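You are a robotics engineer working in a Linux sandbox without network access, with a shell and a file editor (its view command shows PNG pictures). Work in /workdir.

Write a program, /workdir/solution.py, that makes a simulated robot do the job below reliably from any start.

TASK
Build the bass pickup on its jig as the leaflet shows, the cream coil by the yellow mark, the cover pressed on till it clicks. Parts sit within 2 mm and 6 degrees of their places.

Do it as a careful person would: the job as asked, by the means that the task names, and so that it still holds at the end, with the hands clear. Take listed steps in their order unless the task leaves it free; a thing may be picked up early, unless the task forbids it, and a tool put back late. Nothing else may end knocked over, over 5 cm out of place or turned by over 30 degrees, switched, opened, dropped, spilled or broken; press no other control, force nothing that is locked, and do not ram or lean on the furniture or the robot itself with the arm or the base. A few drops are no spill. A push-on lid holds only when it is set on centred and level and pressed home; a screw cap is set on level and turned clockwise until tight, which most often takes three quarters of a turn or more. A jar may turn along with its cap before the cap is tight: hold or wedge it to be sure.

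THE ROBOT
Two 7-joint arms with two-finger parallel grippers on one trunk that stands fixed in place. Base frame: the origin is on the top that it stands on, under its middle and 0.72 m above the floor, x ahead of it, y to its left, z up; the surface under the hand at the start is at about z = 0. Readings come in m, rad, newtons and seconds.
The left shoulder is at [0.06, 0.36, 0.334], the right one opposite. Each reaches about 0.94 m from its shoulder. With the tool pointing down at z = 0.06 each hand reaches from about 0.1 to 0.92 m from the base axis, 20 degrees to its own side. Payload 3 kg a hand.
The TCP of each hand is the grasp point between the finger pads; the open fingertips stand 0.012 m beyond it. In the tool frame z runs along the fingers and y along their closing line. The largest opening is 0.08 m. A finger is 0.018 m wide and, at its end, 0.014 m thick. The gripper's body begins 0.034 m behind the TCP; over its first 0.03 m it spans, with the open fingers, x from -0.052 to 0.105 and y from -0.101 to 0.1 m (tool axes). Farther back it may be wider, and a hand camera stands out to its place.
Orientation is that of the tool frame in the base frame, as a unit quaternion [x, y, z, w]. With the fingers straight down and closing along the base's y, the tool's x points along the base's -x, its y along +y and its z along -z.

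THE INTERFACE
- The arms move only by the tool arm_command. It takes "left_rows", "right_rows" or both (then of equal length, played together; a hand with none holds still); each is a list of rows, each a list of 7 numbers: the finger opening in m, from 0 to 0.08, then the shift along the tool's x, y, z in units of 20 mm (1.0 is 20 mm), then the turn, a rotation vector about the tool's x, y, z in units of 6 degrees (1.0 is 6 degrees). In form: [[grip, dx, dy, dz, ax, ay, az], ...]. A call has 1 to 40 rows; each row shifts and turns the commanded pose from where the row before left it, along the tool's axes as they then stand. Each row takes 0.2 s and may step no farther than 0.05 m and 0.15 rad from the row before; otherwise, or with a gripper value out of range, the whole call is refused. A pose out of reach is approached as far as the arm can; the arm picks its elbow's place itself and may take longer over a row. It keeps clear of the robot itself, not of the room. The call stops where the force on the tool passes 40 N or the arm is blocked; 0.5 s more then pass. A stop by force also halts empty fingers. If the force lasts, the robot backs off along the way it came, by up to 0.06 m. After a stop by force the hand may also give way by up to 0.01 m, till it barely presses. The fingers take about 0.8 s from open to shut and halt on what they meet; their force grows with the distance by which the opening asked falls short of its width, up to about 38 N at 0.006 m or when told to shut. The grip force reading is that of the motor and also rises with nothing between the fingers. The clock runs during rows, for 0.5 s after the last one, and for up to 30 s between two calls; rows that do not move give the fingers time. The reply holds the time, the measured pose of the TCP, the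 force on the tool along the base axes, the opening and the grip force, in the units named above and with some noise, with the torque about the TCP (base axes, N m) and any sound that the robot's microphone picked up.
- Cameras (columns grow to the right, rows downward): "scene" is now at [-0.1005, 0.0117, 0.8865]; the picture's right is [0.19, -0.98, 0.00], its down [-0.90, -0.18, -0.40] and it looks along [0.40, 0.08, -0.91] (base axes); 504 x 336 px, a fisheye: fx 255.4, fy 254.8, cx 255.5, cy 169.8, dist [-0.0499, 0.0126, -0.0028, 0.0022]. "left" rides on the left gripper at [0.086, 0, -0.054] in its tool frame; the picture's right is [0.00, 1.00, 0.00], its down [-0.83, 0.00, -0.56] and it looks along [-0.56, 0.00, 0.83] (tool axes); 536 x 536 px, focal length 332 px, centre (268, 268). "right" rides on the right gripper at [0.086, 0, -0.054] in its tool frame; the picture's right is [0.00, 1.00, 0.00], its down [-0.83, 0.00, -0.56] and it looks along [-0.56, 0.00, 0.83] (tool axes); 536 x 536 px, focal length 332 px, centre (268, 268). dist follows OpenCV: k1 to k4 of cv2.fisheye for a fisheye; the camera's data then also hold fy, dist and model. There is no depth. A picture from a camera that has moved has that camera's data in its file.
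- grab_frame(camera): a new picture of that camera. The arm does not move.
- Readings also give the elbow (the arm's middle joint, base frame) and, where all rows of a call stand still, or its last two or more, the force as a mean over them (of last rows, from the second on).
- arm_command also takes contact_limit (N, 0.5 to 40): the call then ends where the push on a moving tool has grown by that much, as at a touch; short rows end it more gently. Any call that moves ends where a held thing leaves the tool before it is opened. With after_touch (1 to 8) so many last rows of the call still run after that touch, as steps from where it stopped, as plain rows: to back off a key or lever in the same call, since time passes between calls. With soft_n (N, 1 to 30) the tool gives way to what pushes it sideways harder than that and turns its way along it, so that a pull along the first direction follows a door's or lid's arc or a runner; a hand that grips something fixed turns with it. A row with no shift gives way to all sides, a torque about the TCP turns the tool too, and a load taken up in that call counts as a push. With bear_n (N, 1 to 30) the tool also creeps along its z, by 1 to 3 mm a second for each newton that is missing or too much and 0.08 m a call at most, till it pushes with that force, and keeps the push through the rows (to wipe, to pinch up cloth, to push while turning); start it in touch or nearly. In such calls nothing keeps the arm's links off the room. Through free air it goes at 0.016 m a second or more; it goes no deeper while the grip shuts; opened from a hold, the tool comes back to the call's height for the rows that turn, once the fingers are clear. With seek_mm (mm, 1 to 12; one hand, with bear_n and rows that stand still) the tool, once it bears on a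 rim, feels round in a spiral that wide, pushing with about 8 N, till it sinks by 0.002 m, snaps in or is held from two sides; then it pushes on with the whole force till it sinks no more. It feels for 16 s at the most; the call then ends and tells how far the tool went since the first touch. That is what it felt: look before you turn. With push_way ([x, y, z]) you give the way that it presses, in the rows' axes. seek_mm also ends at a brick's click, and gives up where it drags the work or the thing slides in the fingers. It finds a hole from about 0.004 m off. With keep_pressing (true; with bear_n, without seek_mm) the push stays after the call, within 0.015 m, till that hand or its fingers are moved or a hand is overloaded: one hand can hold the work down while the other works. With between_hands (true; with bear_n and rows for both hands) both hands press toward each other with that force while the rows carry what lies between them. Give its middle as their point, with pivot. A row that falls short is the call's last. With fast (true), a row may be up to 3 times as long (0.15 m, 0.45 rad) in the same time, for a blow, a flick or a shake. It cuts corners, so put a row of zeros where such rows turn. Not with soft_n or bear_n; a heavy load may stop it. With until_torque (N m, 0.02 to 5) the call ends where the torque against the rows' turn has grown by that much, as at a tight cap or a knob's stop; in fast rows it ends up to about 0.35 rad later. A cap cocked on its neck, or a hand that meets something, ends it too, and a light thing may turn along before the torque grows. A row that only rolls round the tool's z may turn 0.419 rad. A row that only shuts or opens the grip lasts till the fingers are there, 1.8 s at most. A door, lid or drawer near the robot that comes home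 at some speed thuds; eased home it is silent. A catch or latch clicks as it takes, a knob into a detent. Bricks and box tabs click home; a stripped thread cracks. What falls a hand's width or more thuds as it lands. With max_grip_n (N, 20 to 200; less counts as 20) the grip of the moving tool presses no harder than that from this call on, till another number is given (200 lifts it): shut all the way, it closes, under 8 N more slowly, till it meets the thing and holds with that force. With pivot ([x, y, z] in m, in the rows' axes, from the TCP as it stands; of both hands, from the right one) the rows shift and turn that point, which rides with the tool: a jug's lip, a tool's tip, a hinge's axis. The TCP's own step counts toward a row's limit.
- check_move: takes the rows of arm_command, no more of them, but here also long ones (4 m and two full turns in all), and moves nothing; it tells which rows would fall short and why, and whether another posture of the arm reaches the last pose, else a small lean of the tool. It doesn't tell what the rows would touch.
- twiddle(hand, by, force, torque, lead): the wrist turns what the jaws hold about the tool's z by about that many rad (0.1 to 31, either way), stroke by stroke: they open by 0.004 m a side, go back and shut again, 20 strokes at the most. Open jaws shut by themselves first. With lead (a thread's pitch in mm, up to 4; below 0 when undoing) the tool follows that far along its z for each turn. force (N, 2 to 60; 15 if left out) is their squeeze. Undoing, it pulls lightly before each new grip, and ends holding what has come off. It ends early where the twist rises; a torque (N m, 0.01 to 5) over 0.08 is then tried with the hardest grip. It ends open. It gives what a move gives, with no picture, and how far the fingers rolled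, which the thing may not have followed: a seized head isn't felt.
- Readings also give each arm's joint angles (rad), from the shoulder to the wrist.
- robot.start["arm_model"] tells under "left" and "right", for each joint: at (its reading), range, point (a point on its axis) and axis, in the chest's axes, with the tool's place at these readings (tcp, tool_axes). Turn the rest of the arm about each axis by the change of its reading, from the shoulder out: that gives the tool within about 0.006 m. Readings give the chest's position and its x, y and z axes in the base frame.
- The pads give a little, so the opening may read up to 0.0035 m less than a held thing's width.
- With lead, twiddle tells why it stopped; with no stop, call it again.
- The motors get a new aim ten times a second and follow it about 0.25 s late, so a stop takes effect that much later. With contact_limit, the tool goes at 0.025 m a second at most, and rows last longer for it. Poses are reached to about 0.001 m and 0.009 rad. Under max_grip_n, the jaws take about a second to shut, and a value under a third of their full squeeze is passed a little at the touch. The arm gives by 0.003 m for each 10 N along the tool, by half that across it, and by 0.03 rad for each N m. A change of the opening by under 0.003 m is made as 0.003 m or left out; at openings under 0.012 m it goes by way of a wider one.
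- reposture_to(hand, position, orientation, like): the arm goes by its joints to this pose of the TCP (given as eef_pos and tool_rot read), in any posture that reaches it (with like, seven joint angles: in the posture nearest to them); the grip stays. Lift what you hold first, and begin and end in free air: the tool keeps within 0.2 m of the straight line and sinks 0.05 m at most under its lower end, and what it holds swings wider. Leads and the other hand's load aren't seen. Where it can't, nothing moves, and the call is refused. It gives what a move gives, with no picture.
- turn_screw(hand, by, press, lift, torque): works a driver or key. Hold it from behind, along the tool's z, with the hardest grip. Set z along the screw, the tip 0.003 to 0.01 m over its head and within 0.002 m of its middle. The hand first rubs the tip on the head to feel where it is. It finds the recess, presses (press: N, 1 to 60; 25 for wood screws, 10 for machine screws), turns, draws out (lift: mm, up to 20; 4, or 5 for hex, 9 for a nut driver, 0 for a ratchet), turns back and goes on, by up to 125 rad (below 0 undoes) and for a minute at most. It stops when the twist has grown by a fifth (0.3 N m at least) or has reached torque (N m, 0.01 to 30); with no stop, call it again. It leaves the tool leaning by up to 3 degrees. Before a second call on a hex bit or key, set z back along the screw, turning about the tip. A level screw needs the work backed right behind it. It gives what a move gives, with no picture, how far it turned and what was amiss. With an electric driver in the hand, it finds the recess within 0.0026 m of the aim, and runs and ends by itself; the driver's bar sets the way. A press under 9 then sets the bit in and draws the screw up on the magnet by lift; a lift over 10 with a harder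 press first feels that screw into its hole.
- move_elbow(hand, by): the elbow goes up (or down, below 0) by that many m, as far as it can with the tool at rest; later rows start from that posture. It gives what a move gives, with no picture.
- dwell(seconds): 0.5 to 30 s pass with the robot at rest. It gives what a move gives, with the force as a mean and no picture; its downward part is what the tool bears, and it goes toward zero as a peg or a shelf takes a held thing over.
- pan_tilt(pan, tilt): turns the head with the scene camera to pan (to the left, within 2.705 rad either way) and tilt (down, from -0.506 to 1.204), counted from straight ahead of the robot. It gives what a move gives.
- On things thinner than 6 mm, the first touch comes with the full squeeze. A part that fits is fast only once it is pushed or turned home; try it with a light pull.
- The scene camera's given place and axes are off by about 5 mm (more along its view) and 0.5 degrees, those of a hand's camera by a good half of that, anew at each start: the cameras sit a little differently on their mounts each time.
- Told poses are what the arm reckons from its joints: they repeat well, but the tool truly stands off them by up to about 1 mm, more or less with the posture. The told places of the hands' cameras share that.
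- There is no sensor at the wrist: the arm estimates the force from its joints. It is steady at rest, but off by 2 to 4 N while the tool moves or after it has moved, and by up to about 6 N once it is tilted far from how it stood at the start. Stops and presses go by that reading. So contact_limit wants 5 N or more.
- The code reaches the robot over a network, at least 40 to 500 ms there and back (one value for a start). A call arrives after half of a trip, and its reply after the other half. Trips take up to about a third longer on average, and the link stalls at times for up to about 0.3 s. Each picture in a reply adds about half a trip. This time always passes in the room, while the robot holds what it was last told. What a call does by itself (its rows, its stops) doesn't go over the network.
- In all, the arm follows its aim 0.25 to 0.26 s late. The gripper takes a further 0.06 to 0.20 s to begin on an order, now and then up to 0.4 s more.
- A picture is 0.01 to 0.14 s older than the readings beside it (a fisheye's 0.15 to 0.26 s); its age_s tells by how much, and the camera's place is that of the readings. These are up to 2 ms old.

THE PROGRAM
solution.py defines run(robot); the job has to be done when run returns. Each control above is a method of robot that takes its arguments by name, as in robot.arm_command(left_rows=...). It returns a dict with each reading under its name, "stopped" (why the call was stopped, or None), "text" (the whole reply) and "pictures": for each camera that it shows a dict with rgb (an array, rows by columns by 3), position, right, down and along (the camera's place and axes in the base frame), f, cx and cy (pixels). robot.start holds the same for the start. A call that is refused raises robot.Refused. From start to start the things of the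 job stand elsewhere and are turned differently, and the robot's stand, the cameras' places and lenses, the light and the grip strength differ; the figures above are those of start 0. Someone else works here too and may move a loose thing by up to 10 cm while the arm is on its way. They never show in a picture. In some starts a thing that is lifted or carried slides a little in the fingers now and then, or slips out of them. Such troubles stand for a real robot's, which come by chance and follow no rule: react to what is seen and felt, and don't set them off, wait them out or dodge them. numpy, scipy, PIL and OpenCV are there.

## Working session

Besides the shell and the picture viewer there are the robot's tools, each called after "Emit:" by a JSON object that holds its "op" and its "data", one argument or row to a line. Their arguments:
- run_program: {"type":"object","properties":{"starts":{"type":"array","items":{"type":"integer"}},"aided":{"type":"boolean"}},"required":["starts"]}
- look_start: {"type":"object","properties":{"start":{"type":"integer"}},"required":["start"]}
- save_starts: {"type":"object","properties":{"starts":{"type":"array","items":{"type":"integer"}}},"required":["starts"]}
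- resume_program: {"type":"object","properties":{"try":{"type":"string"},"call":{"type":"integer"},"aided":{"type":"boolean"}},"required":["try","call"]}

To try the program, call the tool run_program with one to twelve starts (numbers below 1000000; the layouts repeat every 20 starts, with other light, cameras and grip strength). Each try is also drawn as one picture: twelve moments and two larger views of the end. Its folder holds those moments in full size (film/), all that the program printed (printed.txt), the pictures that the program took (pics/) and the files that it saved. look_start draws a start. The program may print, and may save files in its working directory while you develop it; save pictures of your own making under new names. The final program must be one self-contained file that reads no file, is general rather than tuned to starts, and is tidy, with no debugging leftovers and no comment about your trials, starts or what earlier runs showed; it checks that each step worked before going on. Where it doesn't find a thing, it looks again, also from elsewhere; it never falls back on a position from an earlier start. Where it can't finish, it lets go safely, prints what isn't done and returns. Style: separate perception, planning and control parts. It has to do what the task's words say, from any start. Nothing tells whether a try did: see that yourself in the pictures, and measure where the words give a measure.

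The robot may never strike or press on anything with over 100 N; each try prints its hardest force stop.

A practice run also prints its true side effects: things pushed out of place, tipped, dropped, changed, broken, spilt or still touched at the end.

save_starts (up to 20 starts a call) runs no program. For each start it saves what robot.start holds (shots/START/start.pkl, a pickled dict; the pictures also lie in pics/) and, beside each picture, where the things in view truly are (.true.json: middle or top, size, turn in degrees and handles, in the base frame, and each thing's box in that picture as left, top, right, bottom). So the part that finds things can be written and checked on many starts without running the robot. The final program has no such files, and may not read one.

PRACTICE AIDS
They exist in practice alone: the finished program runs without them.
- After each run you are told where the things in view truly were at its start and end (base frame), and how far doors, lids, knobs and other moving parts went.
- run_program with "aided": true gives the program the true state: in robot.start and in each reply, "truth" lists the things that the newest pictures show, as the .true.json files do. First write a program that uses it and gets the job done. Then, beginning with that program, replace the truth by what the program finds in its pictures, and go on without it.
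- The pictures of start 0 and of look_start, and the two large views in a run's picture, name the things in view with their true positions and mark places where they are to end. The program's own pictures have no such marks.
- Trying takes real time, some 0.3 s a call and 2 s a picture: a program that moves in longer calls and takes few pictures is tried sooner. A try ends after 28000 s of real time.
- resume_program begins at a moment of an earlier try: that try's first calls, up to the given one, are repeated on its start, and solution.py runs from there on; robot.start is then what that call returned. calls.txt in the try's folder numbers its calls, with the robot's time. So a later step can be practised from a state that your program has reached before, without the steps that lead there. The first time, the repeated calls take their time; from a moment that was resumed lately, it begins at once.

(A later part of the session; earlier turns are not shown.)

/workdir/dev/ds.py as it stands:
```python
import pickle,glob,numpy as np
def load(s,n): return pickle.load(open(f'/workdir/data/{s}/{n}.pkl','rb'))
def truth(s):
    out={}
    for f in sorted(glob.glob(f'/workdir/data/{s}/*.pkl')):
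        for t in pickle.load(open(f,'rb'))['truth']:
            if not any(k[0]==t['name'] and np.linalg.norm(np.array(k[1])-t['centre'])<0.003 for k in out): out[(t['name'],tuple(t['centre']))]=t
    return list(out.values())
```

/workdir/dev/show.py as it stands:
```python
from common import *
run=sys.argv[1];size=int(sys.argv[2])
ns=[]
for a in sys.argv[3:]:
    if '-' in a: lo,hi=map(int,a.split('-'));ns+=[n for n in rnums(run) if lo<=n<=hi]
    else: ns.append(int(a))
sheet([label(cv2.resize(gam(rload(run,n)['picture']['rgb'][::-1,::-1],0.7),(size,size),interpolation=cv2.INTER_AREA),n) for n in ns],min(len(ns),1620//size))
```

```bash
cd /workdir && cut -c1-260 runs/030_start39/log.txt | tail -60; cat runs/030_start39/printed.txt | tail
```

```text
  #2 repos r t=4.4 [ 353.8 -784.7  226.7] F [1.0, 1.6, -0.2] gap 79.9 0.1  q [0.44, -0.21, -1.45, 2.5, -0.01, 0.4, 0.01]   e [-0.1, 0.0, 0.5, -0.3, -0.1, 0.2]
  #3 arm_c l t=5.7 [389.5 180.6 253.6] F [0.8, 0.9, -0.6] gap 79.9 0.0  q [0.41, -0.42, 0.09, 2.73, 0.05, 0.83, 0.46]   e [-0.5, -0.1, -0.4, 0.1, -0.2, 0.0]
  #4 repos l t=7.2 [289.4  49.3 240.3] F [0.3, 1.9, -0.7] gap 79.9 0.1  q [0.82, -0.26, 0.04, 2.59, 0.24, 1.0, 0.7]   e [-0.6, -0.7, 0.3, 0.0, 0.1, 0.0]
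  #6 PIC left
  #7 check every row is in reach
  #8 arm_c l t=11.8 [314.1  75.1 100.5] F [0.68, 0.72, 0.5] gap 79.9 0.1  q [0.76, 0.04, 0.08, 2.78, -0.02, 0.32, 0.85]   e [0.2, 0.1, -0.5, -0.2, 0.0, -0.1]
  #10 PIC left
  #11 check every row is in reach
  #12 arm_c l t=17.0 [294.1  31.3  90.9] F [0.3, 0.6, 0.7] gap 79.9 0.0  q [0.78, 0.19, 0.21, 2.52, -0.33, 0.72, -0.31]   e [0.5, 0.2, 0.0, -0.0, -0.0, 0.1]
  #14 PIC left
  #15 check every row is in reach
  #16 arm_c l t=22.2 [274.   75.6 101.2] F [0.6, -0.1, -1.65] gap 79.9 0.0  q [0.64, -0.02, 0.29, 2.86, 0.03, 0.3, -2.25]   e [0.1, 0.3, 0.2, -0.1, -0.1, 0.1]
  #18 PIC left
  #19 check every row is in reach
  #20 arm_c l t=27.5 [293.9  55.4 100.9] F [-0.94, 2.18, -0.33] gap 79.9 0.0  q [0.64, 0.04, 0.26, 2.78, -0.04, 0.32, -0.64]   e [0.1, 0.3, -0.1, 0.1, 0.1, 0.0]
  #22 PIC left
  #24 PIC left
  #25 check every row is in reach
  #26 arm_c l t=35.2 [314.6  65.4 101. ] F [-0.24, 1.75, 0.21] gap 79.9 0.2  q [0.69, 0.05, 0.16, 2.76, -0.04, 0.32, 0.89]   e [-1.0, -0.7, 0.0, 0.1, -0.3, -0.3]
  #28 PIC left
  #29 check every row is in reach
  #30 arm_c l t=40.5 [296.1  22.3  91.2] F [1.1, 2.1, -0.4] gap 79.9 0.1  q [0.77, 0.22, 0.22, 2.49, -0.32, 0.74, -0.3]   e [0.5, 0.3, 0.3, 0.1, 0.1, 0.0]
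  #32 PIC left
  #33 check every row is in reach
  #34 arm_c l t=45.7 [275.6  66.3 101.2] F [0.63, 0.73, -0.85] gap 79.9 0.0  q [0.59, 0.0, 0.35, 2.84, 0.01, 0.3, -2.22]   e [-0.0, 0.2, 0.2, -0.2, -0.1, 0.1]
  #36 PIC left
  #37 check every row is in reach
  #38 arm_c l t=50.9 [295.5  45.9 101.1] F [0.07, 2.31, 0.36] gap 79.9 0.1  q [0.63, 0.06, 0.28, 2.75, -0.06, 0.34, -0.6]   e [-0.1, -0.2, 0.1, 0.0, 0.2, -0.1]
  #40 PIC left
  #42 PIC left
  #43 check every row is in reach
  #44 arm_c l t=58.8 [316.2  66.5 100.8] F [-0.94, 0.4, -0.51] gap 79.9 0.0  q [0.68, 0.06, 0.17, 2.76, -0.03, 0.33, 0.87]   e [0.6, -0.0, -0.2, -0.1, 0.0, 0.0]
  #46 PIC left
  #47 check every row is in reach
  #48 arm_c l t=64.0 [295.1  22.3  91.5] F [0.4, 1.5, 0.2] gap 79.9 0.1  q [0.75, 0.21, 0.24, 2.5, -0.33, 0.73, -0.3]   e [-0.4, -0.2, 0.6, 0.1, -0.2, 0.0]
  #50 PIC left
  #51 check every row is in reach
  #52 arm_c l t=69.3 [275.4  66.3 100.9] F [0.12, -0.23, -1.65] gap 79.9 0.2  q [0.57, 0.0, 0.37, 2.84, -0.0, 0.3, -2.2]   e [-0.2, -0.3, -0.1, 0.1, -0.0, 0.2]
  #54 PIC left
  #55 check every row is in reach
  #56 arm_c l t=74.5 [295.7  46.8 100.3] F [-0.5, 2.34, -0.21] gap 79.9 0.0  q [0.61, 0.07, 0.3, 2.75, -0.05, 0.33, -0.61]   e [0.2, 0.2, -0.7, 0.2, -0.0, -0.1]
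  #58 PIC left
  #60 PIC left
  #61 check every row is in reach
  #62 arm_c l t=82.3 [315.4  66.5 101.4] F [-1.7, 1.13, -0.47] gap 79.9 0.0  q [0.66, 0.05, 0.19, 2.76, -0.03, 0.32, 0.88]   e [-0.2, -0.2, 0.4, 0.2, -0.2, -0.2]
  #64 PIC left
  #65 check every row is in reach
  #66 arm_c l t=87.6 [296.   22.8  91.4] F [-0.2, 2.0, -1.4] gap 79.9 0.0  q [0.74, 0.22, 0.26, 2.49, -0.33, 0.74, -0.3]   e [0.5, 0.1, 0.5, 0.3, 0.1, 0.0]
  #68 PIC left
  #69 check every row is in reach
  #70 arm_c l t=92.8 [275.5  66.7 100.1] F [0.23, 0.46, -0.25] gap 79.9 0.1  q [0.56, 0.0, 0.38, 2.84, -0.0, 0.3, -2.2]   e [-0.1, -0.1, -0.9, 0.0, 0.0, 0.0]
  #72 PIC left
  #73 check every row is in reach
  #74 arm_c l t=98.1 [295.4  46.7 101.5] F [-0.48, 2.68, -0.98] gap 79.9 0.0  q [0.6, 0.06, 0.32, 2.75, -0.05, 0.34, -0.61]   e [-0.2, -0.0, 0.5, 0.2, 0.1, 0.0]
  #76 PIC left
  #78 PIC left
PRINT Stopped: the jig could not be measured.
  #79 arm_c l t=103.4 [295.3  46.5 170.5] F [0.3, 2.0, -0.6] gap 79.9 0.0  q [0.62, -0.17, 0.33, 2.74, 0.11, 0.56, -0.72]   e [-0.1, -0.2, 0.5, -0.2, -0.2, 0.0]
PRINT Not done: base plate, ferrite bar, cream coil, red coil, silver pole piece, silver pole piece, silver pole piece, silver pole piece, gold pole piece, gold pole piece, gold pole piece, gold pole piece, cover.
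cpu 6.840050759 calls 79
#78 Stopped: the jig could not be measured.
#79 Not done: base plate, ferrite bar, cream coil, red coil, silver pole piece, silver pole piece, silver pole piece, silver pole piece, gold pole piece, gold pole piece, gold pole piece, gold pole piece, cover.
```

```bash
cd /workdir && cat src/a_geometry.py src/b_parts.py src/c_vision.py
```

```text
"""Builds the bass pickup on its jig: base plate, ferrite bar, coils, pole pieces and cover."""
import contextlib
import copy
import itertools
from dataclasses import dataclass

import cv2
import numpy as np
from scipy import fft, ndimage, optimize
from scipy.spatial.transform import Rotation

MM = 0.001
UP = np.array([0.0, 0.0, 1.0])


class Setback(Exception):
    """Something went wrong that another attempt may put right."""


class Impasse(Exception):
    """The job can't go on."""


# ======================================================================== geometry
# A pose is a 4 x 4 matrix. Lengths are in metres and angles in degrees.

def shift(x=0.0, y=0.0, z=0.0):
    pose = np.eye(4)
    pose[:3, 3] = x, y, z
    return pose


def turn(axis, degrees):
    pose = np.eye(4)
    i, j = {"x": (1, 2), "y": (2, 0), "z": (0, 1)}[axis]
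    c, s = np.cos(np.radians(degrees)), np.sin(np.radians(degrees))
    pose[i, i], pose[i, j], pose[j, i], pose[j, j] = c, -s, s, c
    return pose


def nudge(step):
    """The pose for three shifts and a rotation vector."""
    pose = shift(*step[:3])
    pose[:3, :3] = cv2.Rodrigues(np.asarray(step[3:], float))[0]
    return pose


def step_of(pose):
    """The inverse of nudge."""
    return np.r_[pose[:3, 3], Rotation.from_matrix(pose[:3, :3]).as_rotvec()]


def inverse(pose):
    result = np.eye(4)
    result[:3, :3] = pose[:3, :3].T
    result[:3, 3] = -pose[:3, :3].T @ pose[:3, 3]
    return result


def carry(pose, points):
    return np.asarray(points) @ pose[:3, :3].T + pose[:3, 3]


def unit(vectors):
    return vectors / np.maximum(np.linalg.norm(vectors, axis=-1, keepdims=True), 1e-12)


def wrap(degrees, period=360.0):
    return (degrees + period / 2) % period - period / 2


def yaw_of(pose):
    return np.degrees(np.arctan2(pose[1, 0], pose[0, 0]))


def tilt_of(pose):
    return np.degrees(np.arccos(np.clip(pose[2, 2], -1, 1)))


def distance(a, b):
    return np.linalg.norm(a[:3, 3] - b[:3, 3])


def angle(a, b):
    return np.degrees(np.arccos(np.clip((np.trace(a[:3, :3].T @ b[:3, :3]) - 1) / 2, -1, 1)))


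def mismatch(a, b):
    """How far apart two poses put a point that lies 40 mm from their origin."""
    return np.hypot(distance(a, b), 0.04 * np.radians(angle(a, b)))


def tool_down(position, heading, pitch=0.0):
    """Fingers down and the camera facing along heading; pitch makes the camera look more steeply."""
    return shift(*position) @ turn("z", heading) @ turn("y", 180 + pitch)


def heading_of(tool):
    return np.degrees(np.arctan2(-tool[0, 1], tool[1, 1]))


def raised(pose, height):
    return shift(z=height) @ pose


def at_height(pose, height):
    return raised(pose, height - pose[2, 3])


def at_least(pose, height):
    return at_height(pose, max(height, pose[2, 3]))


def box(x, y, z):
    """A box between pairs of bounds in mm: the pose of its middle, with axes as long as its half edges."""
    low, high = np.transpose([x, y, z]) * MM
    return shift(*(low + high) / 2) @ np.diag([*(high - low) / 2, 1.0])


def corners_of(block):
    return carry(block, list(itertools.product((-1, 1), repeat=3)))


def separation(first, second):
    """The gap between each of the first boxes and each of the second; below zero where they overlap."""
    a, b = np.broadcast_arrays(np.swapaxes(first[:, None, :3], -1, -2), np.swapaxes(second[None, :, :3], -1, -2))
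    edges, between = np.concatenate([a[..., :3, :], b[..., :3, :]], -2), b[..., 3:, :] - a[..., 3:, :]
    crossed = np.cross(a[..., :3, None, :], b[..., None, :3, :]).reshape(*a.shape[:2], 9, 3)
    axes = np.swapaxes(unit(np.concatenate([edges, crossed + 1e-11], -2)), -1, -2)
    return (np.abs(between @ axes).sum(-2) - np.abs(edges @ axes).sum(-2)).max(-1)


# ======================================================================== the parts
# A flat part's frame lies in the middle of its underside, x along its length, z up.
# A pole piece's frame lies in its middle, z along its axis. Figures here are in millimetres.

PINS = [(x, y) for x in (-39.5, 39.5) for y in (-12.0, 12.0)]
BORES = (-28.5, -9.5, 9.5, 28.5)
RACK_HOLES = [(x, y) for x in (-95.0, -61.0, -27.0, 7.0) for y in (-23.0, 23.0)]
RESTS = [(-80, 5), (-30, 5), (38, 3), (82, 3)]
TOP = [(0, 0, 1), (0, 0, 1)]


def line(start, end, faces=TOP, spacing=3.0, radius=0.0):
    """Samples of a straight edge, one per row: point, tangent, the normals of the two faces that
    meet there, and a radius that is not zero where the edge is the outline of a round rod."""
    start, end = np.array(start, float), np.array(end, float)
    count = max(2, round(np.linalg.norm(end - start) / spacing))
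    return [[*(start + (end - start) * (i + 0.5) / count) * MM, *unit(end - start), *faces[0], *faces[1], radius * MM]
            for i in range(count)]


def circle(x, y, z, radius, count, facing=1):
    return [[(x + radius * np.cos(a)) * MM, (y + radius * np.sin(a)) * MM, z * MM, -np.sin(a), np.cos(a), 0,
             0, 0, facing, 0, 0, facing, 0] for a in (np.arange(count) + 0.5) * 2 * np.pi / count]


def polygon(corners, z, spacing=3.0):
    return [row for a, b in zip(corners, corners[1:] + corners[:1]) for row in line((*a, z), (*b, z), TOP, spacing)]


def rectangle(length, width, z, spacing=3.0):
    x, y = length / 2, width / 2
    return polygon([(-x, -y), (x, -y), (x, y), (-x, y)], z, spacing)


def rim(length, width, z, spacing=3.0):
    """The upper edges of a box, each seen together with its top or its side."""
    return [[*row[:9], row[4], -row[3], 0, 0] for row in rectangle(length, width, z, spacing)]


def skirt(length, width, z=0.0, spacing=6.0):
    """The lower edges of a box, each seen only together with its side."""
    rows = rectangle(length, width, z, spacing)
    return [[*row[:6], row[4], -row[3], 0, row[4], -row[3], 0, 0] for row in rows]


def rod(x, y, low, high, radius, spacing):
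    return [row for side in (-1, 1) for row in line((x, y, low), (x, y, high), TOP, spacing, side * radius)]


def holes(places, z, radius, count):
    return [row for x, y in places for row in circle(x, y, z, radius, count)]


def plate_edges():
    rows = holes(PINS, 2, 1.95, 10)
    for side in (-1, 1):
        rows += line((side * 45.2, -23, 2), (side * 45.2, 23, 2))
        rows += line((-34, side * 23.7, 8), (34, side * 23.7, 8)) + line((-34, side * 21.9, 8), (34, side * 21.9, 8), spacing=6)
        rows += line((37, side * 24, 2), (44, side * 24, 2)) + line((-37, side * 24, 2), (-44, side * 24, 2))
    return rows


def bar_edges():
    rows = skirt(67.8, 12.3)
    for side in (-1, 1):
        rows += line((-33, side * 6.15, 6), (33, side * 6.15, 6), [(0, 0, 1), (0, side, 0)])
        rows += line((side * 33.9, -5, 6), (side * 33.9, 5, 6), spacing=0.6)
    return rows


def coil_edges():
    return (rim(88.6, 23.6, 13) + skirt(88.6, 23.6) + holes([(x, 0) for x in BORES], 13, 4.5, 12)
            + holes([(-39.5, 0), (39.5, 0)], 13, 1.6, 8))


def cover_edges():
    return (rim(95.6, 53.6, 23) + skirt(95.6, 53.6, 0.6) + holes(PINS, 23, 1.8, 6)
            + holes([(x, y) for x in BORES for y in (-12, 12)], 23, 4.95, 10))


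def jig_edges():
    mark = polygon([(-14.8, -44.2), (14.8, -44.2), (0, -30.95)], 20.2, 1.5)
    return rectangle(140.7, 89.8, 18.85) + mark + [row for x, y in PINS for row in rod(1.009 * x, 1.009 * y, 23, 46, 1.59, 3)]


def pole_edges():
    ends = [[*row[:9], row[4], -row[3], 0, 0] for end in (-1, 1) for row in circle(0, 0, end * 10.8, 4.5, 16, end)]
    return ends + rod(0, 0, -10, 10, 4.75, 3)


def pole_board_edges():
    rack = polygon([(-111, -37), (24, -37), (24, 37), (-111, 37)], 16, 4)
    return rack + holes(RACK_HOLES, 16, 5, 8) + rectangle(240, 125, 8, 5)


def coil_board_edges():
    rests = [row for x, half in RESTS[2:] for side in (-half, half) for y in (-55, -33)
             for row in line((x + side, y, 16), (x + side, y + 8, 16), spacing=1.5)]
    return rests + rectangle(240, 170, 8, 6)


def block(length, width, low, high, x=0.0, y=0.0):
    return box((x - length / 2, x + length / 2), (y - width / 2, y + width / 2), (low, high))


def patch(xs, ys, z):
    return [(x, y, z) for x in xs for y in ys]


class Part:
    """A kind of thing: its size, its edges, some points that show its colour and the boxes that it fills."""

    def __init__(self, name, size, edges, spots=(), boxes=None):
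        self.name, (self.length, self.width, self.height) = name, np.array(size) * MM
        self.edges, self.spots = np.array(edges, float), np.array(spots, float) * MM
        self.boxes = np.array(boxes or [block(size[0], size[1], 0, size[2])])
        self.top = corners_of(self.boxes[0])[:, 2].max()


ALONG = range(-30, 31, 10)
JIG = Part("jig", (140, 90, 20), jig_edges(), patch((-3, 0, 3), (-41, -38), 20),
           [block(140, 90, 0, 20)] + [block(3, 3, 20, 53, *pin) for pin in PINS])
POLE_BOARD = Part("pole board", (240, 125, 16), pole_board_edges(), (), [block(240, 125, 0, 8), block(135, 74, 8, 16, -43.5)])
COIL_BOARD = Part("coil board", (240, 170, 16), coil_board_edges(), (),
                  [block(240, 170, 0, 8)] + [block(2 * half, 30, 8, 16, x, -40) for x, half in RESTS])
PLATE = Part("base plate", (90, 48, 8), plate_edges(), patch(ALONG, (-16, 16), 2),
             [block(90, 48, 0, 2), block(70, 2, 2, 8, y=-23), block(70, 2, 2, 8, y=23)])
BAR = Part("ferrite bar", (68, 12, 6), bar_edges(), patch(ALONG, (-2, 2), 6))
CREAM, RED = (Part(f"{colour} coil", (88, 23.5, 13), coil_edges(), patch(ALONG, (-8.3, 8.3), 13)) for colour in ("cream", "red"))
SILVER, GOLD = (Part(f"{colour} pole piece", (9.5, 9.5, 22), pole_edges(), patch((-2, 0, 2), (-2, 0, 2), 11),
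                     [block(9, 9, -11, 11)]) for colour in ("silver", "gold"))
COVER = Part("cover", (96, 54, 23), cover_edges(), patch(ALONG, (-22, 0, 22), 23),
             [block(96, 54, 9, 23)] + [block(96, 2, 0, 9, y=y) for y in (-26, 26)] + [block(2, 54, 0, 9, x) for x in (-47, 47)])
FLAT_PARTS = (COVER, RED, CREAM, PLATE, BAR)
POLES = (SILVER, GOLD)
BOARDS = (POLE_BOARD, COIL_BOARD)
JIG_GREY = np.array(patch(range(-60, 61, 20), (-25, 0, 30), 20)) * MM
JIG_MARK = block(26, 12, 20, 20, y=-39)
PIN_TIPS = 53 * MM
TABLE = block(3000, 3000, -100, 0)

# The gripper in its tool frame; a finger's y counts from the face of its pad.
FINGER = np.array([box((-9, 9), (0, 14), (-6, 12)), box((-10, 10), (6, 20), (-13, -6)), box((-12, 12), (7, 27), (-38, -13))])
HAND = np.array([box((-17, 17), (-100, 100), (-50, -34)), box((-30, 30), (-100, 100), (-100, -50)),
                 box((-52, 0), (-22, 22), (-100, -46)), box((0, 106), (-23, 23), (-90, -42)),
                 box((-48, 48), (-48, 48), (-290, -100))])
FINGERTIP = 12 * MM


def fingers(opening):
    one = shift(y=opening / 2) @ FINGER
    return np.concatenate([one, turn("z", 180) @ one])


# ======================================================================== perception: matching edges

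def sample(image, pixels):
    """The image's values at fractional pixel positions (zero outside of it)."""
    flat = np.asarray(pixels, np.float32).reshape(-1, 2)
    padded = np.concatenate([flat, np.zeros((-len(flat) % 256, 2), np.float32)]).reshape(-1, 256, 2)
    values = cv2.remap(image, padded, None, cv2.INTER_LINEAR).reshape(len(padded) * 256, -1)
    return values[:len(flat)].reshape(*np.shape(pixels)[:-1], -1)


def blur(image, sigma):
    return cv2.GaussianBlur(image, (0, 0), sigma)


def gradients(image):
    return [cv2.Scharr(image, cv2.CV_32F, dx, 1 - dx, scale=1 / 32) for dx in (1, 0)]


def edge_field(gx, gy, floor):
    """Edge directions as doubled angles: of length one on a clear edge, near zero in noise."""
    xx, yy, xy = (gx * gx).sum(-1), (gy * gy).sum(-1), (gx * gy).sum(-1)
    strength = xx + yy
    total = 0.5 * strength + 0.5 * cv2.dilate(strength, np.ones((3, 3), np.uint8)) + floor
    return np.dstack([(xx - yy) / total, 2 * xy / total])


def tint(rgb):
    """Brightness, redness and yellowness on a logarithmic scale."""
    red, green, blue = cv2.split(np.log(rgb + 10))
    return np.dstack([(red + green + blue) / 3, 3 * (red - green), red + green - 2 * blue])


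def camera_pose(picture):
    pose = shift(*picture["position"])
    pose[:3, :3] = Rotation.from_matrix(np.column_stack([picture["right"], picture["down"], picture["along"]])).as_matrix()
    return pose


class Camera:
    """Where a hand camera is told to sit on its tool, the correction found for that, and how it shows grey."""

    def __init__(self, picture, tool):
        self.mount = inverse(tool) @ camera_pose(picture)
        self.correction = np.eye(4)
        self.grey = np.zeros(3, np.float32)
        self.calibrated = False


class View:
    """A hand camera's picture, prepared for matching edges."""

    def __init__(self, picture, camera, tool_position, gap):
        self.camera = camera
        self.tool = camera_pose(picture) @ inverse(camera.mount)
        self.tool[:3, 3] = tool_position
        self.focal, self.centre = picture["f"], np.array([picture["cx"], picture["cy"]]) - 0.5
        self.rgb = np.asarray(picture["rgb"], np.float32)
        tone = np.sqrt(blur(self.rgb, 0.7) + 6.0)
        red, green, blue = cv2.split(tone)
        self.tone = np.dstack([tone.mean(-1), blur(red - green, 0.8), blur((red + green) / 2 - blue, 0.8)])
        self.gx, self.gy = gradients(self.tone)
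        self.noise = float(np.median((self.gx ** 2 + self.gy ** 2).sum(-1)[::3, ::3])) + 2e-4
        self.tint = tint(blur(self.rgb, 0.9))
        self.free = np.zeros(self.rgb.shape[:2], np.float32)
        self.free[4:-24, 4:-4] = 1
        self._cover(self.tool @ fingers(gap))
        columns, rows = np.meshgrid(*(np.arange(n, dtype=np.float32) for n in self.rgb.shape[1::-1]))
        rays = unit(np.dstack([columns - self.centre[0], rows - self.centre[1], np.full_like(rows, self.focal)]))
        self.steep = rays @ self.pose[2, :3] < -0.55
        self._fields = {0: edge_field(self.gx, self.gy, 8 * self.noise) * self.free[..., None]}

    @property
    def pose(self):
        return self.tool @ self.camera.mount @ self.camera.correction

    def project(self, points):
        local = carry(inverse(self.pose), points)
        return local[..., :2] / np.maximum(local[..., 2:], 0.005) * self.focal + self.centre

    def unproject(self, pixel, heights):
        """The points at several heights that a pixel may show."""
        eye = self.pose
        ray = eye[:3, :3] @ np.r_[pixel - self.centre, self.focal]
        return eye[:3, 3] + np.outer((heights - eye[2, 3]) / min(ray[2], -1.0), ray)

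    def field(self, sigma):
        if sigma not in self._fields:
            self._fields[sigma] = blur(self._fields[0], sigma) * np.float32(np.hypot(1.0, sigma / 1.3))
        return self._fields[sigma]

    def without(self, boxes):
        """The same view, blind to what the boxes cover."""
        view = copy.copy(self)
        view._cover(boxes)
        return view

    def _cover(self, boxes):
        covered = np.zeros(self.free.shape, np.uint8)
        for block in boxes:
            pixels = np.clip(self.project(corners_of(block)), -4000, 4000)
            cv2.fillConvexPoly(covered, cv2.convexHull(np.round(pixels).astype(np.int32)), 1)
        self.free = self.free * (1 - cv2.dilate(covered, np.ones((7, 7), np.uint8)))


def outline(view, edges, poses):
    """For one pose or many: the edge samples' places, pixels, picture normals and visibility."""
    turned = np.swapaxes(poses[..., :3, :3], -1, -2)
    points, tangents = edges[:, :3] @ turned + poses[..., None, :3, 3], edges[:, 3:6] @ turned
    to_eye = unit(view.pose[:3, 3] - points)
    facing = np.maximum((edges[:, 6:9] @ turned * to_eye).sum(-1), (edges[:, 9:12] @ turned * to_eye).sum(-1))
    radius = edges[:, 12:]
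    if radius.any():
        across = np.cross(tangents, to_eye)
        points = points + radius * unit(across)
        facing = np.where(radius[:, 0] != 0, np.linalg.norm(across, axis=-1) - 0.1, facing)
    pixels = view.project(points)
    along = unit(view.project(points + 0.2 * MM * tangents) - pixels)
    seen = np.clip((facing - 0.08) / 0.15, 0, 1) * sample(view.free, pixels)[..., 0]
    return points, pixels, along[..., ::-1] * [1, -1], seen


def agreement(views, edges, poses, sigma=0):
    """How well the pictures' edges follow the model's, from about 0 (chance) to 1."""
    total = weight = 0.0
    for view in views:
        _, pixels, normals, seen = outline(view, edges, poses)
        field = sample(view.field(sigma), pixels)
        nx, ny = normals[..., 0], normals[..., 1]
        total = total + (seen * np.minimum(field[..., 0] * (nx * nx - ny * ny) + field[..., 1] * 2 * nx * ny, 1)).sum(-1)
        weight = weight + seen.sum(-1)
    return total / np.maximum(weight, 0.3 * len(edges) * min(len(views), 3))


def tint_at(views, points):
    """The median tint of the points, against the jig's grey."""
    tints = []
    for view in views:
        pixels = view.project(points)
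        tints += list((sample(view.tint, pixels) - view.camera.grey)[sample(view.free, pixels)[:, 0] > 0.9])
    return np.median(tints, 0) if tints else np.full(3, np.nan)


def edge_offsets(view, pixels, normals, reach):
    """Along each normal: how far off the nearest clear edge is in pixels, and how clear it is."""
    steps = np.arange(-reach - 0.5, reach + 0.75, 0.5)
    probes = pixels[:, None] + steps[:, None] * normals[:, None]
    gx, gy = sample(view.gx, probes), sample(view.gy, probes)
    nx, ny = normals[:, None, :1], normals[:, None, 1:]
    across, along = ((gx * nx + gy * ny) ** 2).sum(-1), ((gy * nx - gx * ny) ** 2).sum(-1)
    clear = np.maximum(across - 2 * along, 0) / (across + along + 8 * view.noise) * sample(view.free, probes)[..., 0]
    slope = ndimage.convolve1d(np.sqrt(across), [0.25, 0.5, 0.25], axis=1, mode="nearest")
    before, here, after = slope[:, :-2], slope[:, 1:-1], slope[:, 2:]
    clear = clear[:, 1:-1] * ((here >= before) & (here > after))
    best = np.arange(len(pixels)), (clear * here ** 0.3 * np.exp(-0.7 * (steps[1:-1] / reach) ** 2)).argmax(1)
    peak = 0.25 * (before - after)[best] / np.minimum((before - 2 * here + after)[best], -1e-9)
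    return steps[1:-1][best[1]] + np.clip(peak, -0.25, 0.25), clear[best]


def edge_equations(view, edges, pose, reach):
    """Weighted linear equations that tie edge offsets to small moves of the part and the camera."""
    points, pixels, normals, seen = outline(view, edges, pose)
    offsets, clear = edge_offsets(view, pixels, normals, reach)
    weights = np.sqrt(seen * clear / (1 + (offsets / (0.45 * reach)) ** 2) ** 2)
    eye = view.pose
    in_camera, in_part = carry(inverse(eye), points), carry(inverse(pose), points)
    depth = in_camera[:, 2:]
    pull = np.c_[normals, -(normals * in_camera[:, :2]).sum(1, keepdims=True) / depth] * view.focal / depth
    pull_on_part = pull @ eye[:3, :3].T @ pose[:3, :3]
    by_part = np.c_[pull_on_part, np.cross(in_part, pull_on_part)]
    by_camera = -np.c_[pull, np.cross(in_camera, pull)]
    return by_part * weights[:, None], by_camera * weights[:, None], offsets * weights


def leeway(x, y, z, about_x, about_y, about_z):
    """How far a pose may be off along its own axes (mm) and about them (degrees)."""
    return np.maximum(np.r_[np.array([x, y, z]) * MM, np.radians([about_x, about_y, about_z])], 1e-7)


def refine(views, edges, pose, slack, prior=None, reaches=(4, 3, 2, 1.5, 1.5)):
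    """Pulls a pose that is nearly right onto the pictures' edges."""
    prior = pose if prior is None else prior
    for reach in reaches:
        by_part, _, offsets = map(np.concatenate, zip(*(edge_equations(view, edges, pose, reach) for view in views)))
        step = np.linalg.solve(by_part.T @ by_part + np.diag(slack ** -2.0),
                               by_part.T @ offsets - step_of(inverse(prior) @ pose) / slack ** 2)
        pose = pose @ nudge(step)
    return pose


def search(views, edges, pose, slack, sigmas=(3, 3, 1.5, 1.5), count=160):
    """Finds the best match near a rough pose by sampling ever more narrowly around it."""
    random = np.random.default_rng(0)
    edges = edges[random.permutation(len(edges))[:90]]
    mean, spread = np.zeros(6), np.eye(6)
    for sigma in sigmas:
        trials = np.vstack([mean, random.multivariate_normal(mean, spread, count)])
        moves = np.tile(np.eye(4), (len(trials), 1, 1))
        moves[:, :3, 3] = trials[:, :3] * slack[:3]
        moves[:, :3, :3] = Rotation.from_rotvec(trials[:, 3:] * slack[3:]).as_matrix()
        scores = agreement(views, edges, pose @ moves, sigma) - 0.002 * (trials ** 2).sum(1)
        best = trials[np.argsort(-scores)[:count // 10]]
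        spread = 0.7 * (best - mean).T @ (best - mean) / len(best) + 0.15 * spread
        mean = best[:len(best) // 2].mean(0)
    return pose @ nudge(mean * slack)


def calibrate(camera, views, edges, pose, slack):
    """Fits the camera's correction and a fixed thing's pose to views from several sides."""
    prior, slack = pose, np.r_[slack, leeway(4, 4, 4, 0.5, 0.5, 0.5)]
    for reach in (16, 12, 9, 6, 4, 3, 2, 1.5, 1.5, 1.5):
        by_part, by_camera, offsets = map(np.concatenate, zip(*(edge_equations(view, edges, pose, reach) for view in views)))
        both = np.c_[by_part, by_camera]
        drift = np.r_[step_of(inverse(prior) @ pose), step_of(camera.correction)]
        step = np.linalg.solve(both.T @ both + np.diag(slack ** -2.0), both.T @ offsets - drift / slack ** 2)
        pose, camera.correction = pose @ nudge(step[:6]), camera.correction @ nudge(step[6:])
    return pose
```

```bash
cd /workdir && cat src/d_finding.py; cat dev/common.py; python dev/show.py 030_start39 450 6 10 14 18 22 28
```

```text
# ======================================================================== perception: finding things

@dataclass(eq=False)
class Thing:
    part: Part
    pose: np.ndarray
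    score: float = 1.0

    @property
    def place(self):
        return self.pose[:2, 3]

    @property
    def boxes(self):
        return self.pose @ self.part.boxes

    @property
    def lying(self):
        return self.part in POLES and tilt_of(self.pose) > 45

    @property
    def on_side(self):
        return self.part in FLAT_PARTS and abs(self.pose[2, 1]) > abs(self.pose[2, 2])


class Grid:
    """Square cells over a level area."""

    def __init__(self, middle, half, cell):
        self.cell, self.corner = cell, np.asarray(middle) - half
        self.shape = tuple(fft.next_fast_len(int(n)) for n in (2 * np.ones(2) * half / cell)[::-1])
        self.places = self.corner + np.dstack(np.indices(self.shape)[::-1]) * cell

    def lay(self, view, image, height):
        """The image as if painted on a level plane, and the cells that it shows."""
        to_camera = (inverse(view.pose) @ shift(*self.corner, height))[:3, [0, 1, 3]] * [self.cell, self.cell, 1]
        lens = np.array([[view.focal, 0, view.centre[0]], [0, view.focal, view.centre[1]], [0, 0, 1]])
        laid = cv2.warpPerspective(np.dstack([image, view.free * view.steep]), lens @ to_camera, self.shape[::-1],
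                                   flags=cv2.INTER_LINEAR | cv2.WARP_INVERSE_MAP)
        rows, columns = np.ogrid[:self.shape[0], :self.shape[1]]
        ahead = to_camera[2, 0] * columns + to_camera[2, 1] * rows + to_camera[2, 2] > 0
        return laid[..., :-1], (cv2.erode(laid[..., -1], np.ones((5, 5), np.uint8)) > 0.99) & ahead

    def under(self, block):
        """The cells that a box lies over."""
        mask = np.zeros(self.shape, np.uint8)
        cells = np.round((corners_of(block)[:, :2] - self.corner) / self.cell).astype(np.int32)
        return cv2.fillConvexPoly(mask, cv2.convexHull(cells), 1).astype(bool)

    def relief(self, things):
        """How high the things stand over each cell, in whole millimetres."""
        heights = np.zeros(self.shape, np.float32)
        for thing in things:
            for part_box in thing.boxes:
                heights = np.maximum(heights, self.under(part_box) * np.float32(round(corners_of(part_box)[:, 2].max() / MM)))
        for board in (thing for thing in things if thing.part is POLE_BOARD):
            for hole in carry(board.pose, np.c_[RACK_HOLES, np.zeros(len(RACK_HOLES))] * MM):
                heights[(np.linalg.norm(self.places - hole[:2], axis=-1) < 5 * MM) & (heights == 16)] = 8
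        return heights


def levels_of(heights):
    levels, cells = np.unique(heights, return_counts=True)
    return levels[cells > 150]


def peaks_of(scores, floor):
    peaks = map(tuple, np.argwhere((scores == ndimage.maximum_filter(scores, 7)) & (scores > floor)))
    return sorted(peaks, key=lambda peak: -scores[peak])


def proposals(views, edges, levels, yaws, grid, count):
    """Likely poses of a thing that rests at one of the levels, best first: its plan is slid over the grid."""
    spectra = []
    for level in levels:
        field, cover = np.zeros(grid.shape, np.complex64), np.zeros(grid.shape, np.float32)
        for view in views:
            tone, seen = grid.lay(view, view.tone, level + np.median(edges[:, 2]))
            field += edge_field(*gradients(tone), 14 * view.noise) @ [1, 1j] * seen
            cover += seen
        spectra.append(ndimage.fourier_gaussian(fft.fft2(field / (cover + 0.7)), 0.8))
    best, choice = np.full(grid.shape, -1, np.float32), np.zeros((*grid.shape, 2))
    for yaw in yaws:
        places, tangents = carry(turn("z", yaw), edges[:, :3]), carry(turn("z", yaw), edges[:, 3:6])
        template = np.zeros(grid.shape, np.complex64)
        np.add.at(template, tuple(np.round(places[:, 1::-1] / grid.cell).astype(int).T), -(tangents @ [1, 1j, 0]) ** 2)
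        template = fft.fft2(template / len(edges)).conj()
        for level, spectrum in zip(levels, spectra):
            scores = fft.ifft2(spectrum * template).real
            choice[scores > best] = level, yaw
            best = np.maximum(best, scores)
    return [shift(*grid.places[peak], choice[peak][0]) @ turn("z", choice[peak][1]) for peak in peaks_of(best, 0.02)[:count]]


def straight_edges(views, middle, half, longest):
    """The ends of straight edges in space, the surest first: lines in one view, at the heights that suit the others."""
    heights, shares, found = np.arange(2, 85, 2) * MM, np.linspace(0.05, 0.95, 8)[:, None], []
    for view in views:
        segments = cv2.createLineSegmentDetector().detect(np.uint8(15 * view.tone[..., 0]))[0]
        for segment in [] if segments is None else segments.reshape(-1, 2, 2):
            if np.linalg.norm(segment[1] - segment[0]) < 28 or sample(view.free, np.linspace(*segment, 9)).mean() < 0.5:
                continue
            first, last = (view.unproject(pixel, heights) for pixel in segment)
            ends = np.stack(np.broadcast_arrays(first[:, None], last), 2).reshape(-1, 2, 3)
            ends = ends[(np.linalg.norm(ends[:, 1] - ends[:, 0], axis=1) < longest) & (np.abs(ends[..., :2] - middle) < half).all((1, 2))]
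            scores = np.zeros(len(ends))
            for other in views if len(ends) else []:
                start, end = np.split(other.project(ends), 2, axis=1)
                way = unit(end - start) @ [1, 1j]
                scores -= (sample(other.field(1.5), start + shares * (end - start)) @ [1, -1j] * way ** 2).real.mean(1)
            found += [(scores[best], ends[best]) for best in np.argsort(-scores)[:1]]
    return [ends for _, ends in sorted(found, key=lambda item: -item[0])]


def merit(views, part, poses, sigma=0, every=1):
    """The agreement of a part's edges. Any long edge passes for the plain bar, so edges that run on count against that."""
    score = agreement(views, part.edges[::every], poses, sigma)
    if part is not BAR:
        return score
    beyond = [agreement(views, np.array(line((end * 38, side * 6, 6), (end * 50, side * 6, 6), [(0, 0, 1), (0, side, 0)])), poses, sigma)
              for end in (-1, 1) for side in (-1, 1)]
    return score - 0.4 * np.max(beyond, 0)


def along_edge(views, part, start, end):
    """The likeliest pose of a flat part, leaning or on its side, that has an edge on a line."""
    (x, y, z), span = end - start, np.linalg.norm(end - start)
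    edge = shift(*(start + end) / 2) @ turn("z", np.degrees(np.arctan2(y, x))) @ turn("y", -np.degrees(np.arcsin(z / span)))
    sides = [(part.length, shift(0, part.width / 2, -height)) for height in (0, part.height)]
    sides += [(part.width, shift(0, part.length / 2, -part.top) @ turn("z", 90))]
    rolled = np.array([edge @ turn("z", way) @ turn("x", roll) for way in (0, 180) for roll in range(-90, 91, 6)])
    slid = np.array([shift(share * (length - span)) @ side for length, side in sides for share in np.linspace(-0.5, 0.5, 7)])
    poses = (rolled[:, None] @ slid).reshape(-1, 4, 4)
    return poses[merit(views, part, poses, 3, every=len(part.edges) // 50).argmax()]


@dataclass
class Looks:
    """What it takes to accept a match: its agreement, and bounds on brightness, redness and yellowness."""
    agreement: float
    slack: np.ndarray
    low: tuple = (-9, -9, -9)
    high: tuple = (9, 9, 9)


LEVEL_SLACK = leeway(2, 2, 0, 0, 0, 2)
LOOKS = {
    JIG: Looks(0.22, LEVEL_SLACK, low=(-9, -9, 1.8), high=(9, 1.6, 9)),
    POLE_BOARD: Looks(0.42, LEVEL_SLACK),
    COIL_BOARD: Looks(0.42, LEVEL_SLACK),
    COVER: Looks(0.42, leeway(2, 2, 4, 5, 4, 2), low=(-9, -0.1, -9), high=(0.7, 0.6, 9)),
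    RED: Looks(0.55, leeway(2, 3, 4, 14, 6, 2), low=(-9, 2, -9)),
    CREAM: Looks(0.55, leeway(2, 3, 4, 14, 6, 2), low=(0.1, 0.2, -9), high=(9, 1, 9)),
    PLATE: Looks(0.45, leeway(2, 2, 4, 4, 3, 2), low=(-9, 0.1, -9), high=(9, 0.95, 9)),
    BAR: Looks(0.40, leeway(2, 2, 4, 4, 3, 2), low=(-9, 0.28, -9), high=(9, 0.92, 9)),
}
POLE_SURE = 0.45
STANDING, STANDING_SLACK = shift(z=11 * MM), leeway(1, 1, 0.2, 0, 0, 0)
LYING, LYING_SLACK = shift(z=4.75 * MM) @ turn("y", 90), leeway(0.2, 1, 1, 6, 0, 0)


def right_colour(views, part, pose):
    if not len(part.spots):
        return True
    seen = tint_at(views, carry(pose, part.spots))
    return np.all(seen > LOOKS[part].low) and np.all(seen < LOOKS[part].high)


def match(views, part, pose, slack):
    """The part as it fits the views best near a pose."""
    pose = refine(views, part.edges, search(views, part.edges, pose, slack), slack)
    return Thing(part, pose, agreement(views, part.edges, pose))


def boxes_of(things):
    return np.concatenate([thing.boxes for thing in things] + [[TABLE]])


def solids_of(things):
    """The boxes that no part can pass through: all but the jig's pins."""
    return np.concatenate([thing.boxes[:1] if thing.part is JIG else thing.boxes for thing in things] + [[TABLE]])


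def walls_of(things):
    """Thin boxes along the things' sides, which hold their long edges."""
    sides = [solid @ turn("z", way) for solid in solids_of(things)[:-1] for way in range(0, 360, 90)]
    shares = [min(1.2 * MM / np.linalg.norm(side[:3, 0]), 1) for side in sides]
    return [side @ shift(1 - share) @ np.diag([share, 1, 1, 1]) for side, share in zip(sides, shares)]


def resting(thing, supports):
    """The pose in which a flat part comes to rest at its place: as low as the supports let its middle sink."""
    grid = Grid(thing.place, 0.06, MM)
    clearances = np.full(grid.shape, np.inf)
    for part_box in thing.part.boxes:
        under = grid.under(thing.pose @ part_box @ shift(z=-1) @ np.diag([0.99, 0.97, 0, 1]))
        clearances[under] = np.minimum(clearances[under], part_box[2, 3] - part_box[2, 2])
    under = np.isfinite(clearances)
    rows = np.c_[grid.places[under] - thing.place, np.ones(under.sum())]
    plane = optimize.linprog(UP, -rows, (clearances - grid.relief(supports) * MM)[under], bounds=(-1, 1)).x
    normal = unit(np.r_[-plane[:2], 1])
    across = unit(np.cross(normal, thing.pose[:3, 0]))
    pose = shift(*thing.place + (thing.pose[:2, 2] - normal[:2]) * thing.part.height, plane[2])
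    pose[:3, :3] = np.column_stack([np.cross(across, normal), across, normal])
    return pose


def settled(views, thing, supports):
    """The thing as it would rest on the supports, unless the views clearly speak against that."""
    rested = thing
    for _ in range(2):
        rested = match(views, thing.part, resting(rested, supports), leeway(1, 1, 0.05, 0.1, 0.1, 1))
    return rested if rested.score > 0.8 * thing.score else thing


def find_part(views, part, middle, half, supports, others, dropped=False):
    """The best match for a part in an area, if it is good enough and doesn't run into other things."""
    if dropped:
        views = [view.without(walls_of(supports + others)) for view in views]
    grid = Grid(middle, half + part.length / 2, 1.5 * MM)
    top = part.edges[(part.edges[:, 12] == 0) & (part.edges[:, 8] > 0.5)]
    if part in (JIG, *BOARDS):
        poses = [pose @ turn("z", way) for pose in proposals(views, top, [0.0], range(0, 360, 2), grid, 6) for way in (0, 180)]
    else:
        poses = proposals(views, top, levels_of(grid.relief(supports)) * MM, range(0, 180, 3), grid, 10)
    found = [match(views, part, pose, LOOKS[part].slack) for pose in poses]
    if dropped:
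        for ends in straight_edges(views, middle, half, part.length + 4 * MM)[:24]:
            rough = search(views, part.edges, along_edge(views, part, *ends), leeway(4, 3, 3, 6, 4, 4), sigmas=(4, 3, 3))
            found.append(match(views, part, rough, leeway(3, 1.5, 1.5, 4, 2, 2)))
    for thing in sorted(found, key=lambda thing: -merit(views, part, thing.pose)):
        if (thing.score > (0.25 if dropped else LOOKS[part].agreement) and right_colour(views, part, thing.pose)
                and separation(thing.boxes, solids_of(supports + others)).min() > -5 * MM):
            return thing if part in (JIG, *BOARDS) else settled(views, thing, supports + others)
    return None


def metal_map(view):
    """How silver and how golden each pixel is."""
    light, red, yellow = cv2.split(view.tint - view.camera.grey)
    silver = 0.6 * light - np.minimum(2 * np.hypot(red - 0.38, yellow - 0.48), 1.2)
    return np.dstack([silver, np.clip(yellow - 0.8 * red - 0.4, 0, 1.2)])


def in_focus(grid, views, images, height):
    """The images averaged on a level plane, so that only what lies in it stays sharp; and how well it is seen."""
    total = cover = 0.0
    for view, image in zip(views, images):
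        laid, seen = grid.lay(view, image, height)
        weight = (seen * np.clip(2 * cv2.blur(np.float32(seen), (25, 25)) - 1, 0.02, 1))[..., None]
        total, cover = total + weight * laid, cover + weight
    return blur(total / (cover + 1e-3), 1.0), np.clip(cover / 1.5, 0, 1)


def contrast(image, core, ring, strictness):
    """By how much a shape's core stands out from a ring around it, at every cell."""
    core_mean, ring_mean = (cv2.filter2D(image, -1, np.float32(shape / shape.sum())) for shape in (core, ring))
    return (0.7 * core_mean + 0.3 * cv2.erode(image, np.uint8(core))
            - (1 - strictness) * ring_mean - strictness * cv2.dilate(image, np.uint8(ring)))


def pole_blobs(grid, views, images, level, room):
    """Spots that look like a pole piece standing or lying at a level: kind, pose, slack and contrast."""
    y, x = np.mgrid[-17:18, -17:18]
    image, seen = in_focus(grid, views, images, level + 22 * MM)
    scores = contrast(image, np.hypot(x, y) < 3.2, np.abs(np.hypot(x, y) - 6.8) < 0.5, 0.45) * seen * room
    for peak in peaks_of(scores.max(-1), 0.07)[:40]:
        yield POLES[scores[peak].argmax()], shift(*grid.places[peak], level) @ STANDING, STANDING_SLACK, scores[peak].max()
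    image, seen = in_focus(grid, views, images, level + 7 * MM)
    yaws, scores = np.arange(0, 180, 12), []
    for yaw in yaws:
        turned = (x + 1j * y) * np.exp(-1j * np.radians(yaw))
        along, across = np.abs(turned.real), np.abs(turned.imag)
        ring = np.abs(np.maximum(along - 14, across - 6.3)) < 0.5
        scores.append(contrast(image, (along < 9) & (across < 1.6), ring, 0.8) * seen * room)
    scores = np.stack(scores, 2)
    for peak in peaks_of(scores.max((2, 3)), 0.07)[:20]:
        way, kind = divmod(scores[peak].argmax(), 2)
        yield POLES[kind], shift(*grid.places[peak], level) @ turn("z", yaws[way]) @ LYING, LYING_SLACK, scores[peak].max()


def pole_outlines(views, coil):
    """Silver hardly stands out from cream, so on that coil a pole piece is sought by its outline alone."""
    places = [coil.pose @ shift(x * MM, y * MM, coil.part.height) for x in np.arange(-45, 46, 1.5) for y in np.arange(-12, 13, 1.5)]
    for stances, slack in (([STANDING], STANDING_SLACK), ([turn("z", yaw) @ LYING for yaw in range(0, 180, 12)], LYING_SLACK)):
        poses = (np.array(places)[:, None] @ np.array(stances)).reshape(-1, 4, 4)
        for best in np.argsort(-agreement(views, SILVER.edges, poses, 1.5))[:20]:
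            yield SILVER, poses[best], slack, 0.18


def find_poles(views, middle, half, others):
    """The loose pole pieces in an area, on the table or on the other things, the surest first."""
    grid, images, found = Grid(middle, half + 20 * MM, MM), [metal_map(view) for view in views], []
    heights = grid.relief(others)
    hints = [hint for coil in others if coil.part is CREAM and np.all(np.abs(coil.place - middle) < half + 0.04)
             for hint in pole_outlines(views, coil)]
    for level in levels_of(heights):
        room = ndimage.maximum_filter(heights == level, 7) & (ndimage.maximum_filter(heights, 3) <= level)
        room = np.dstack([room, room])
        for jig in (thing for thing in others if thing.part is JIG):
            room[grid.under(jig.pose @ JIG_MARK), POLES.index(GOLD)] = False
        hints += pole_blobs(grid, views, images, level * MM, room)
    for part, pose, slack, score in hints:
        pose = refine(views, part.edges, pose, slack, reaches=(2, 1.5))
        found.append(Thing(part, pose, score + agreement(views, part.edges, pose)))
    return [thing for thing in distinct(found) if thing.score > POLE_SURE and np.all(np.abs(thing.place - middle) < half + 3 * MM)]


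def distinct(things):
    """The things, the surest first, without those that are a second sighting of another."""
    kept = []
    for thing in sorted(things, key=lambda thing: -thing.score):
        if all(np.linalg.norm(thing.place - other.place) > (9 if thing.score > 0.8 * other.score else 12) * MM for other in kept):
            kept.append(thing)
    return kept


def second_look(views, thing):
    """The thing as close views show it, or None if the last of them doesn't."""
    if thing.part in POLES:
        slack = leeway(0.2, 1.5, 1.5, 5, 0, 0) if thing.lying else leeway(1.5, 1.5, 0.3, 0, 0, 0)
    else:
        slack = leeway(2, 2, 0.3, 0, 0, 2) if tilt_of(thing.pose) < 2 else leeway(2, 2, 1, 2, 1, 2)
    seen = match(views, thing.part, thing.pose, slack)
    return seen if agreement(views[-1:], thing.part.edges, seen.pose) > (0.25 if thing.part in POLES else 0.35) else None


def in_hand(view, held):
    """A held thing, posed in the tool frame, as the view shows it: it may have slid between the pads."""
    if held.part in POLES:
        slacks = leeway(0.02, 0.02, 0.5, 0, 0, 0), leeway(0.02, 0.02, 5, 0, 0, 0)
    else:
        slacks = leeway(0.5, 0.1, 0.2, 0.1, 0.5, 0.1), leeway(4, 0.1, 4, 0.1, 6, 0.1)
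    stayed, slid = (match([view], held.part, view.tool @ held.pose, slack) for slack in slacks)
    best = slid if slid.score > stayed.score + 0.08 else stayed
    return Thing(held.part, inverse(view.tool) @ best.pose, best.score)


def bore_filled(views, part, seat):
    """Whether the top of a pole piece of the right colour shows at its seat."""
    _, red, yellow = tint_at(views, carry(seat, part.spots))
    return yellow - 0.8 * red > 0.7 if part is GOLD else red < 1 and yellow - 0.8 * red < 0.7


def on_seat(views, part, seat):
    """The part as it shows near its seat, or None."""
    if part in POLES:
        top = part.edges[part.edges[:, 2] > 10.5 * MM]
        slack = leeway(0.3, 0.3, 2, 0, 0, 0)
        pose = refine(views, top, search(views, top, seat, slack), slack)
        return Thing(part, pose, agreement(views, top, pose)) if bore_filled(views, part, seat) else None
    thing = match(views, part, seat, leeway(1, 1, 1.5, 2, 2, 1.5))
    return thing if thing.score > 0.3 and right_colour(views, part, thing.pose) else None


import pickle,sys,glob,time
sys.path.insert(0,'/workdir/dev')
from ds import *
from PIL import Image
for _f in sorted(glob.glob('/workdir/src/*.py')): exec(compile(open(_f).read(),_f,'exec'))
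np.set_printoptions(suppress=True,linewidth=200,precision=2)
def cam(s,side):
    st=pickle.load(open(f'/workdir/shots/{s}/start.pkl','rb'))
    T=shift(*st[side+'_eef_pos']);T[:3,:3]=Rotation.from_quat(st[side+'_tool_rot']).as_matrix()
    return Camera(st['pictures'][side],T)
def ccam(s,side):
    c=cam(s,side);c.correction=pickle.load(open('/workdir/data/cal.pkl','rb'))[s,side][0];return c
def view(s,n,c):
    d=load(s,n);return View(list(d['pictures'].values())[0],c,d['tool'][:3,3],d['gap'])
def thing(s,name): return [t for t in truth(s) if name in t['name']][0]
def tpose(t,z=None): return shift(*t['centre'][:2],t['foot_top_z'][0] if z is None else z)@turn('z',t['yaw'])
def gam(rgb,g=0.55): return np.ascontiguousarray((255*(np.clip(rgb,0,255)/255.)**g).astype(np.uint8))
def draw(v,items,size=400,pad=14,g=0.55,full=False):
    px=[outline(v,e,p) for e,p in items]
    allp=np.concatenate([p[1] for p in px]) if px else np.zeros((1,2))
    c=(allp.min(0)+allp.max(0))/2;h=min((allp.max(0)-allp.min(0)).max()/2+pad,400)
    if full: c=np.array([267.5,267.5]);h=268
    k=size/(2*h);M=np.array([[k,0,size/2-k*c[0]],[0,k,size/2-k*c[1]]])
    im=cv2.warpAffine(gam(v.rgb,g),M,(size,size),flags=cv2.INTER_CUBIC)
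    for i,(_,p,n,sn) in enumerate(px):
        for q in (p[sn>0.3]-c)*k+size/2: cv2.circle(im,(int(q[0]*8),int(q[1]*8)),7,[(0,255,255),(255,0,255),(0,255,0),(255,255,0)][i%4],-1,cv2.LINE_AA,3)
    return im
def sheet(ims,cols,f='/tmp/m.png'):
    ims=list(ims);h=max(i.shape[0] for i in ims);w=max(i.shape[1] for i in ims)
    W=np.zeros((h*((len(ims)+cols-1)//cols),w*cols,3),np.uint8)
    for k,i in enumerate(ims): W[h*(k//cols):h*(k//cols)+i.shape[0],w*(k%cols):w*(k%cols)+i.shape[1]]=i
    Image.fromarray(W).save(f)
def label(im,t): cv2.putText(im,str(t),(3,14),0,0.45,(255,255,0),1,cv2.LINE_AA);return im
def fmt(T): s=step_of(T);return np.r_[s[:3]*1000,np.degrees(s[3:])].round(2)
def rload(run,n):
    d=pickle.load(open(glob.glob(f'/workdir/runs/{run}')[0]+f'/v{n:04d}.pkl','rb'));d['picture']['rgb']=cv2.imdecode(d['picture']['rgb'],-1);return d
def rview(run,n,camera=None):
    d=rload(run,n);c=Camera.__new__(Camera);c.mount,c.correction=d['camera'][:2];c.grey=d['camera'][2] if len(d['camera'])>2 else np.zeros(3,np.float32)
    v=View(d['picture'],camera or c,np.array(d['pos']),d['gap']);v.truth=d['truth'];v.side=d['side'];return v
def rnums(run): return sorted(int(f[-8:-4]) for f in glob.glob(f'/workdir/runs/{run}/v*.pkl'))
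```

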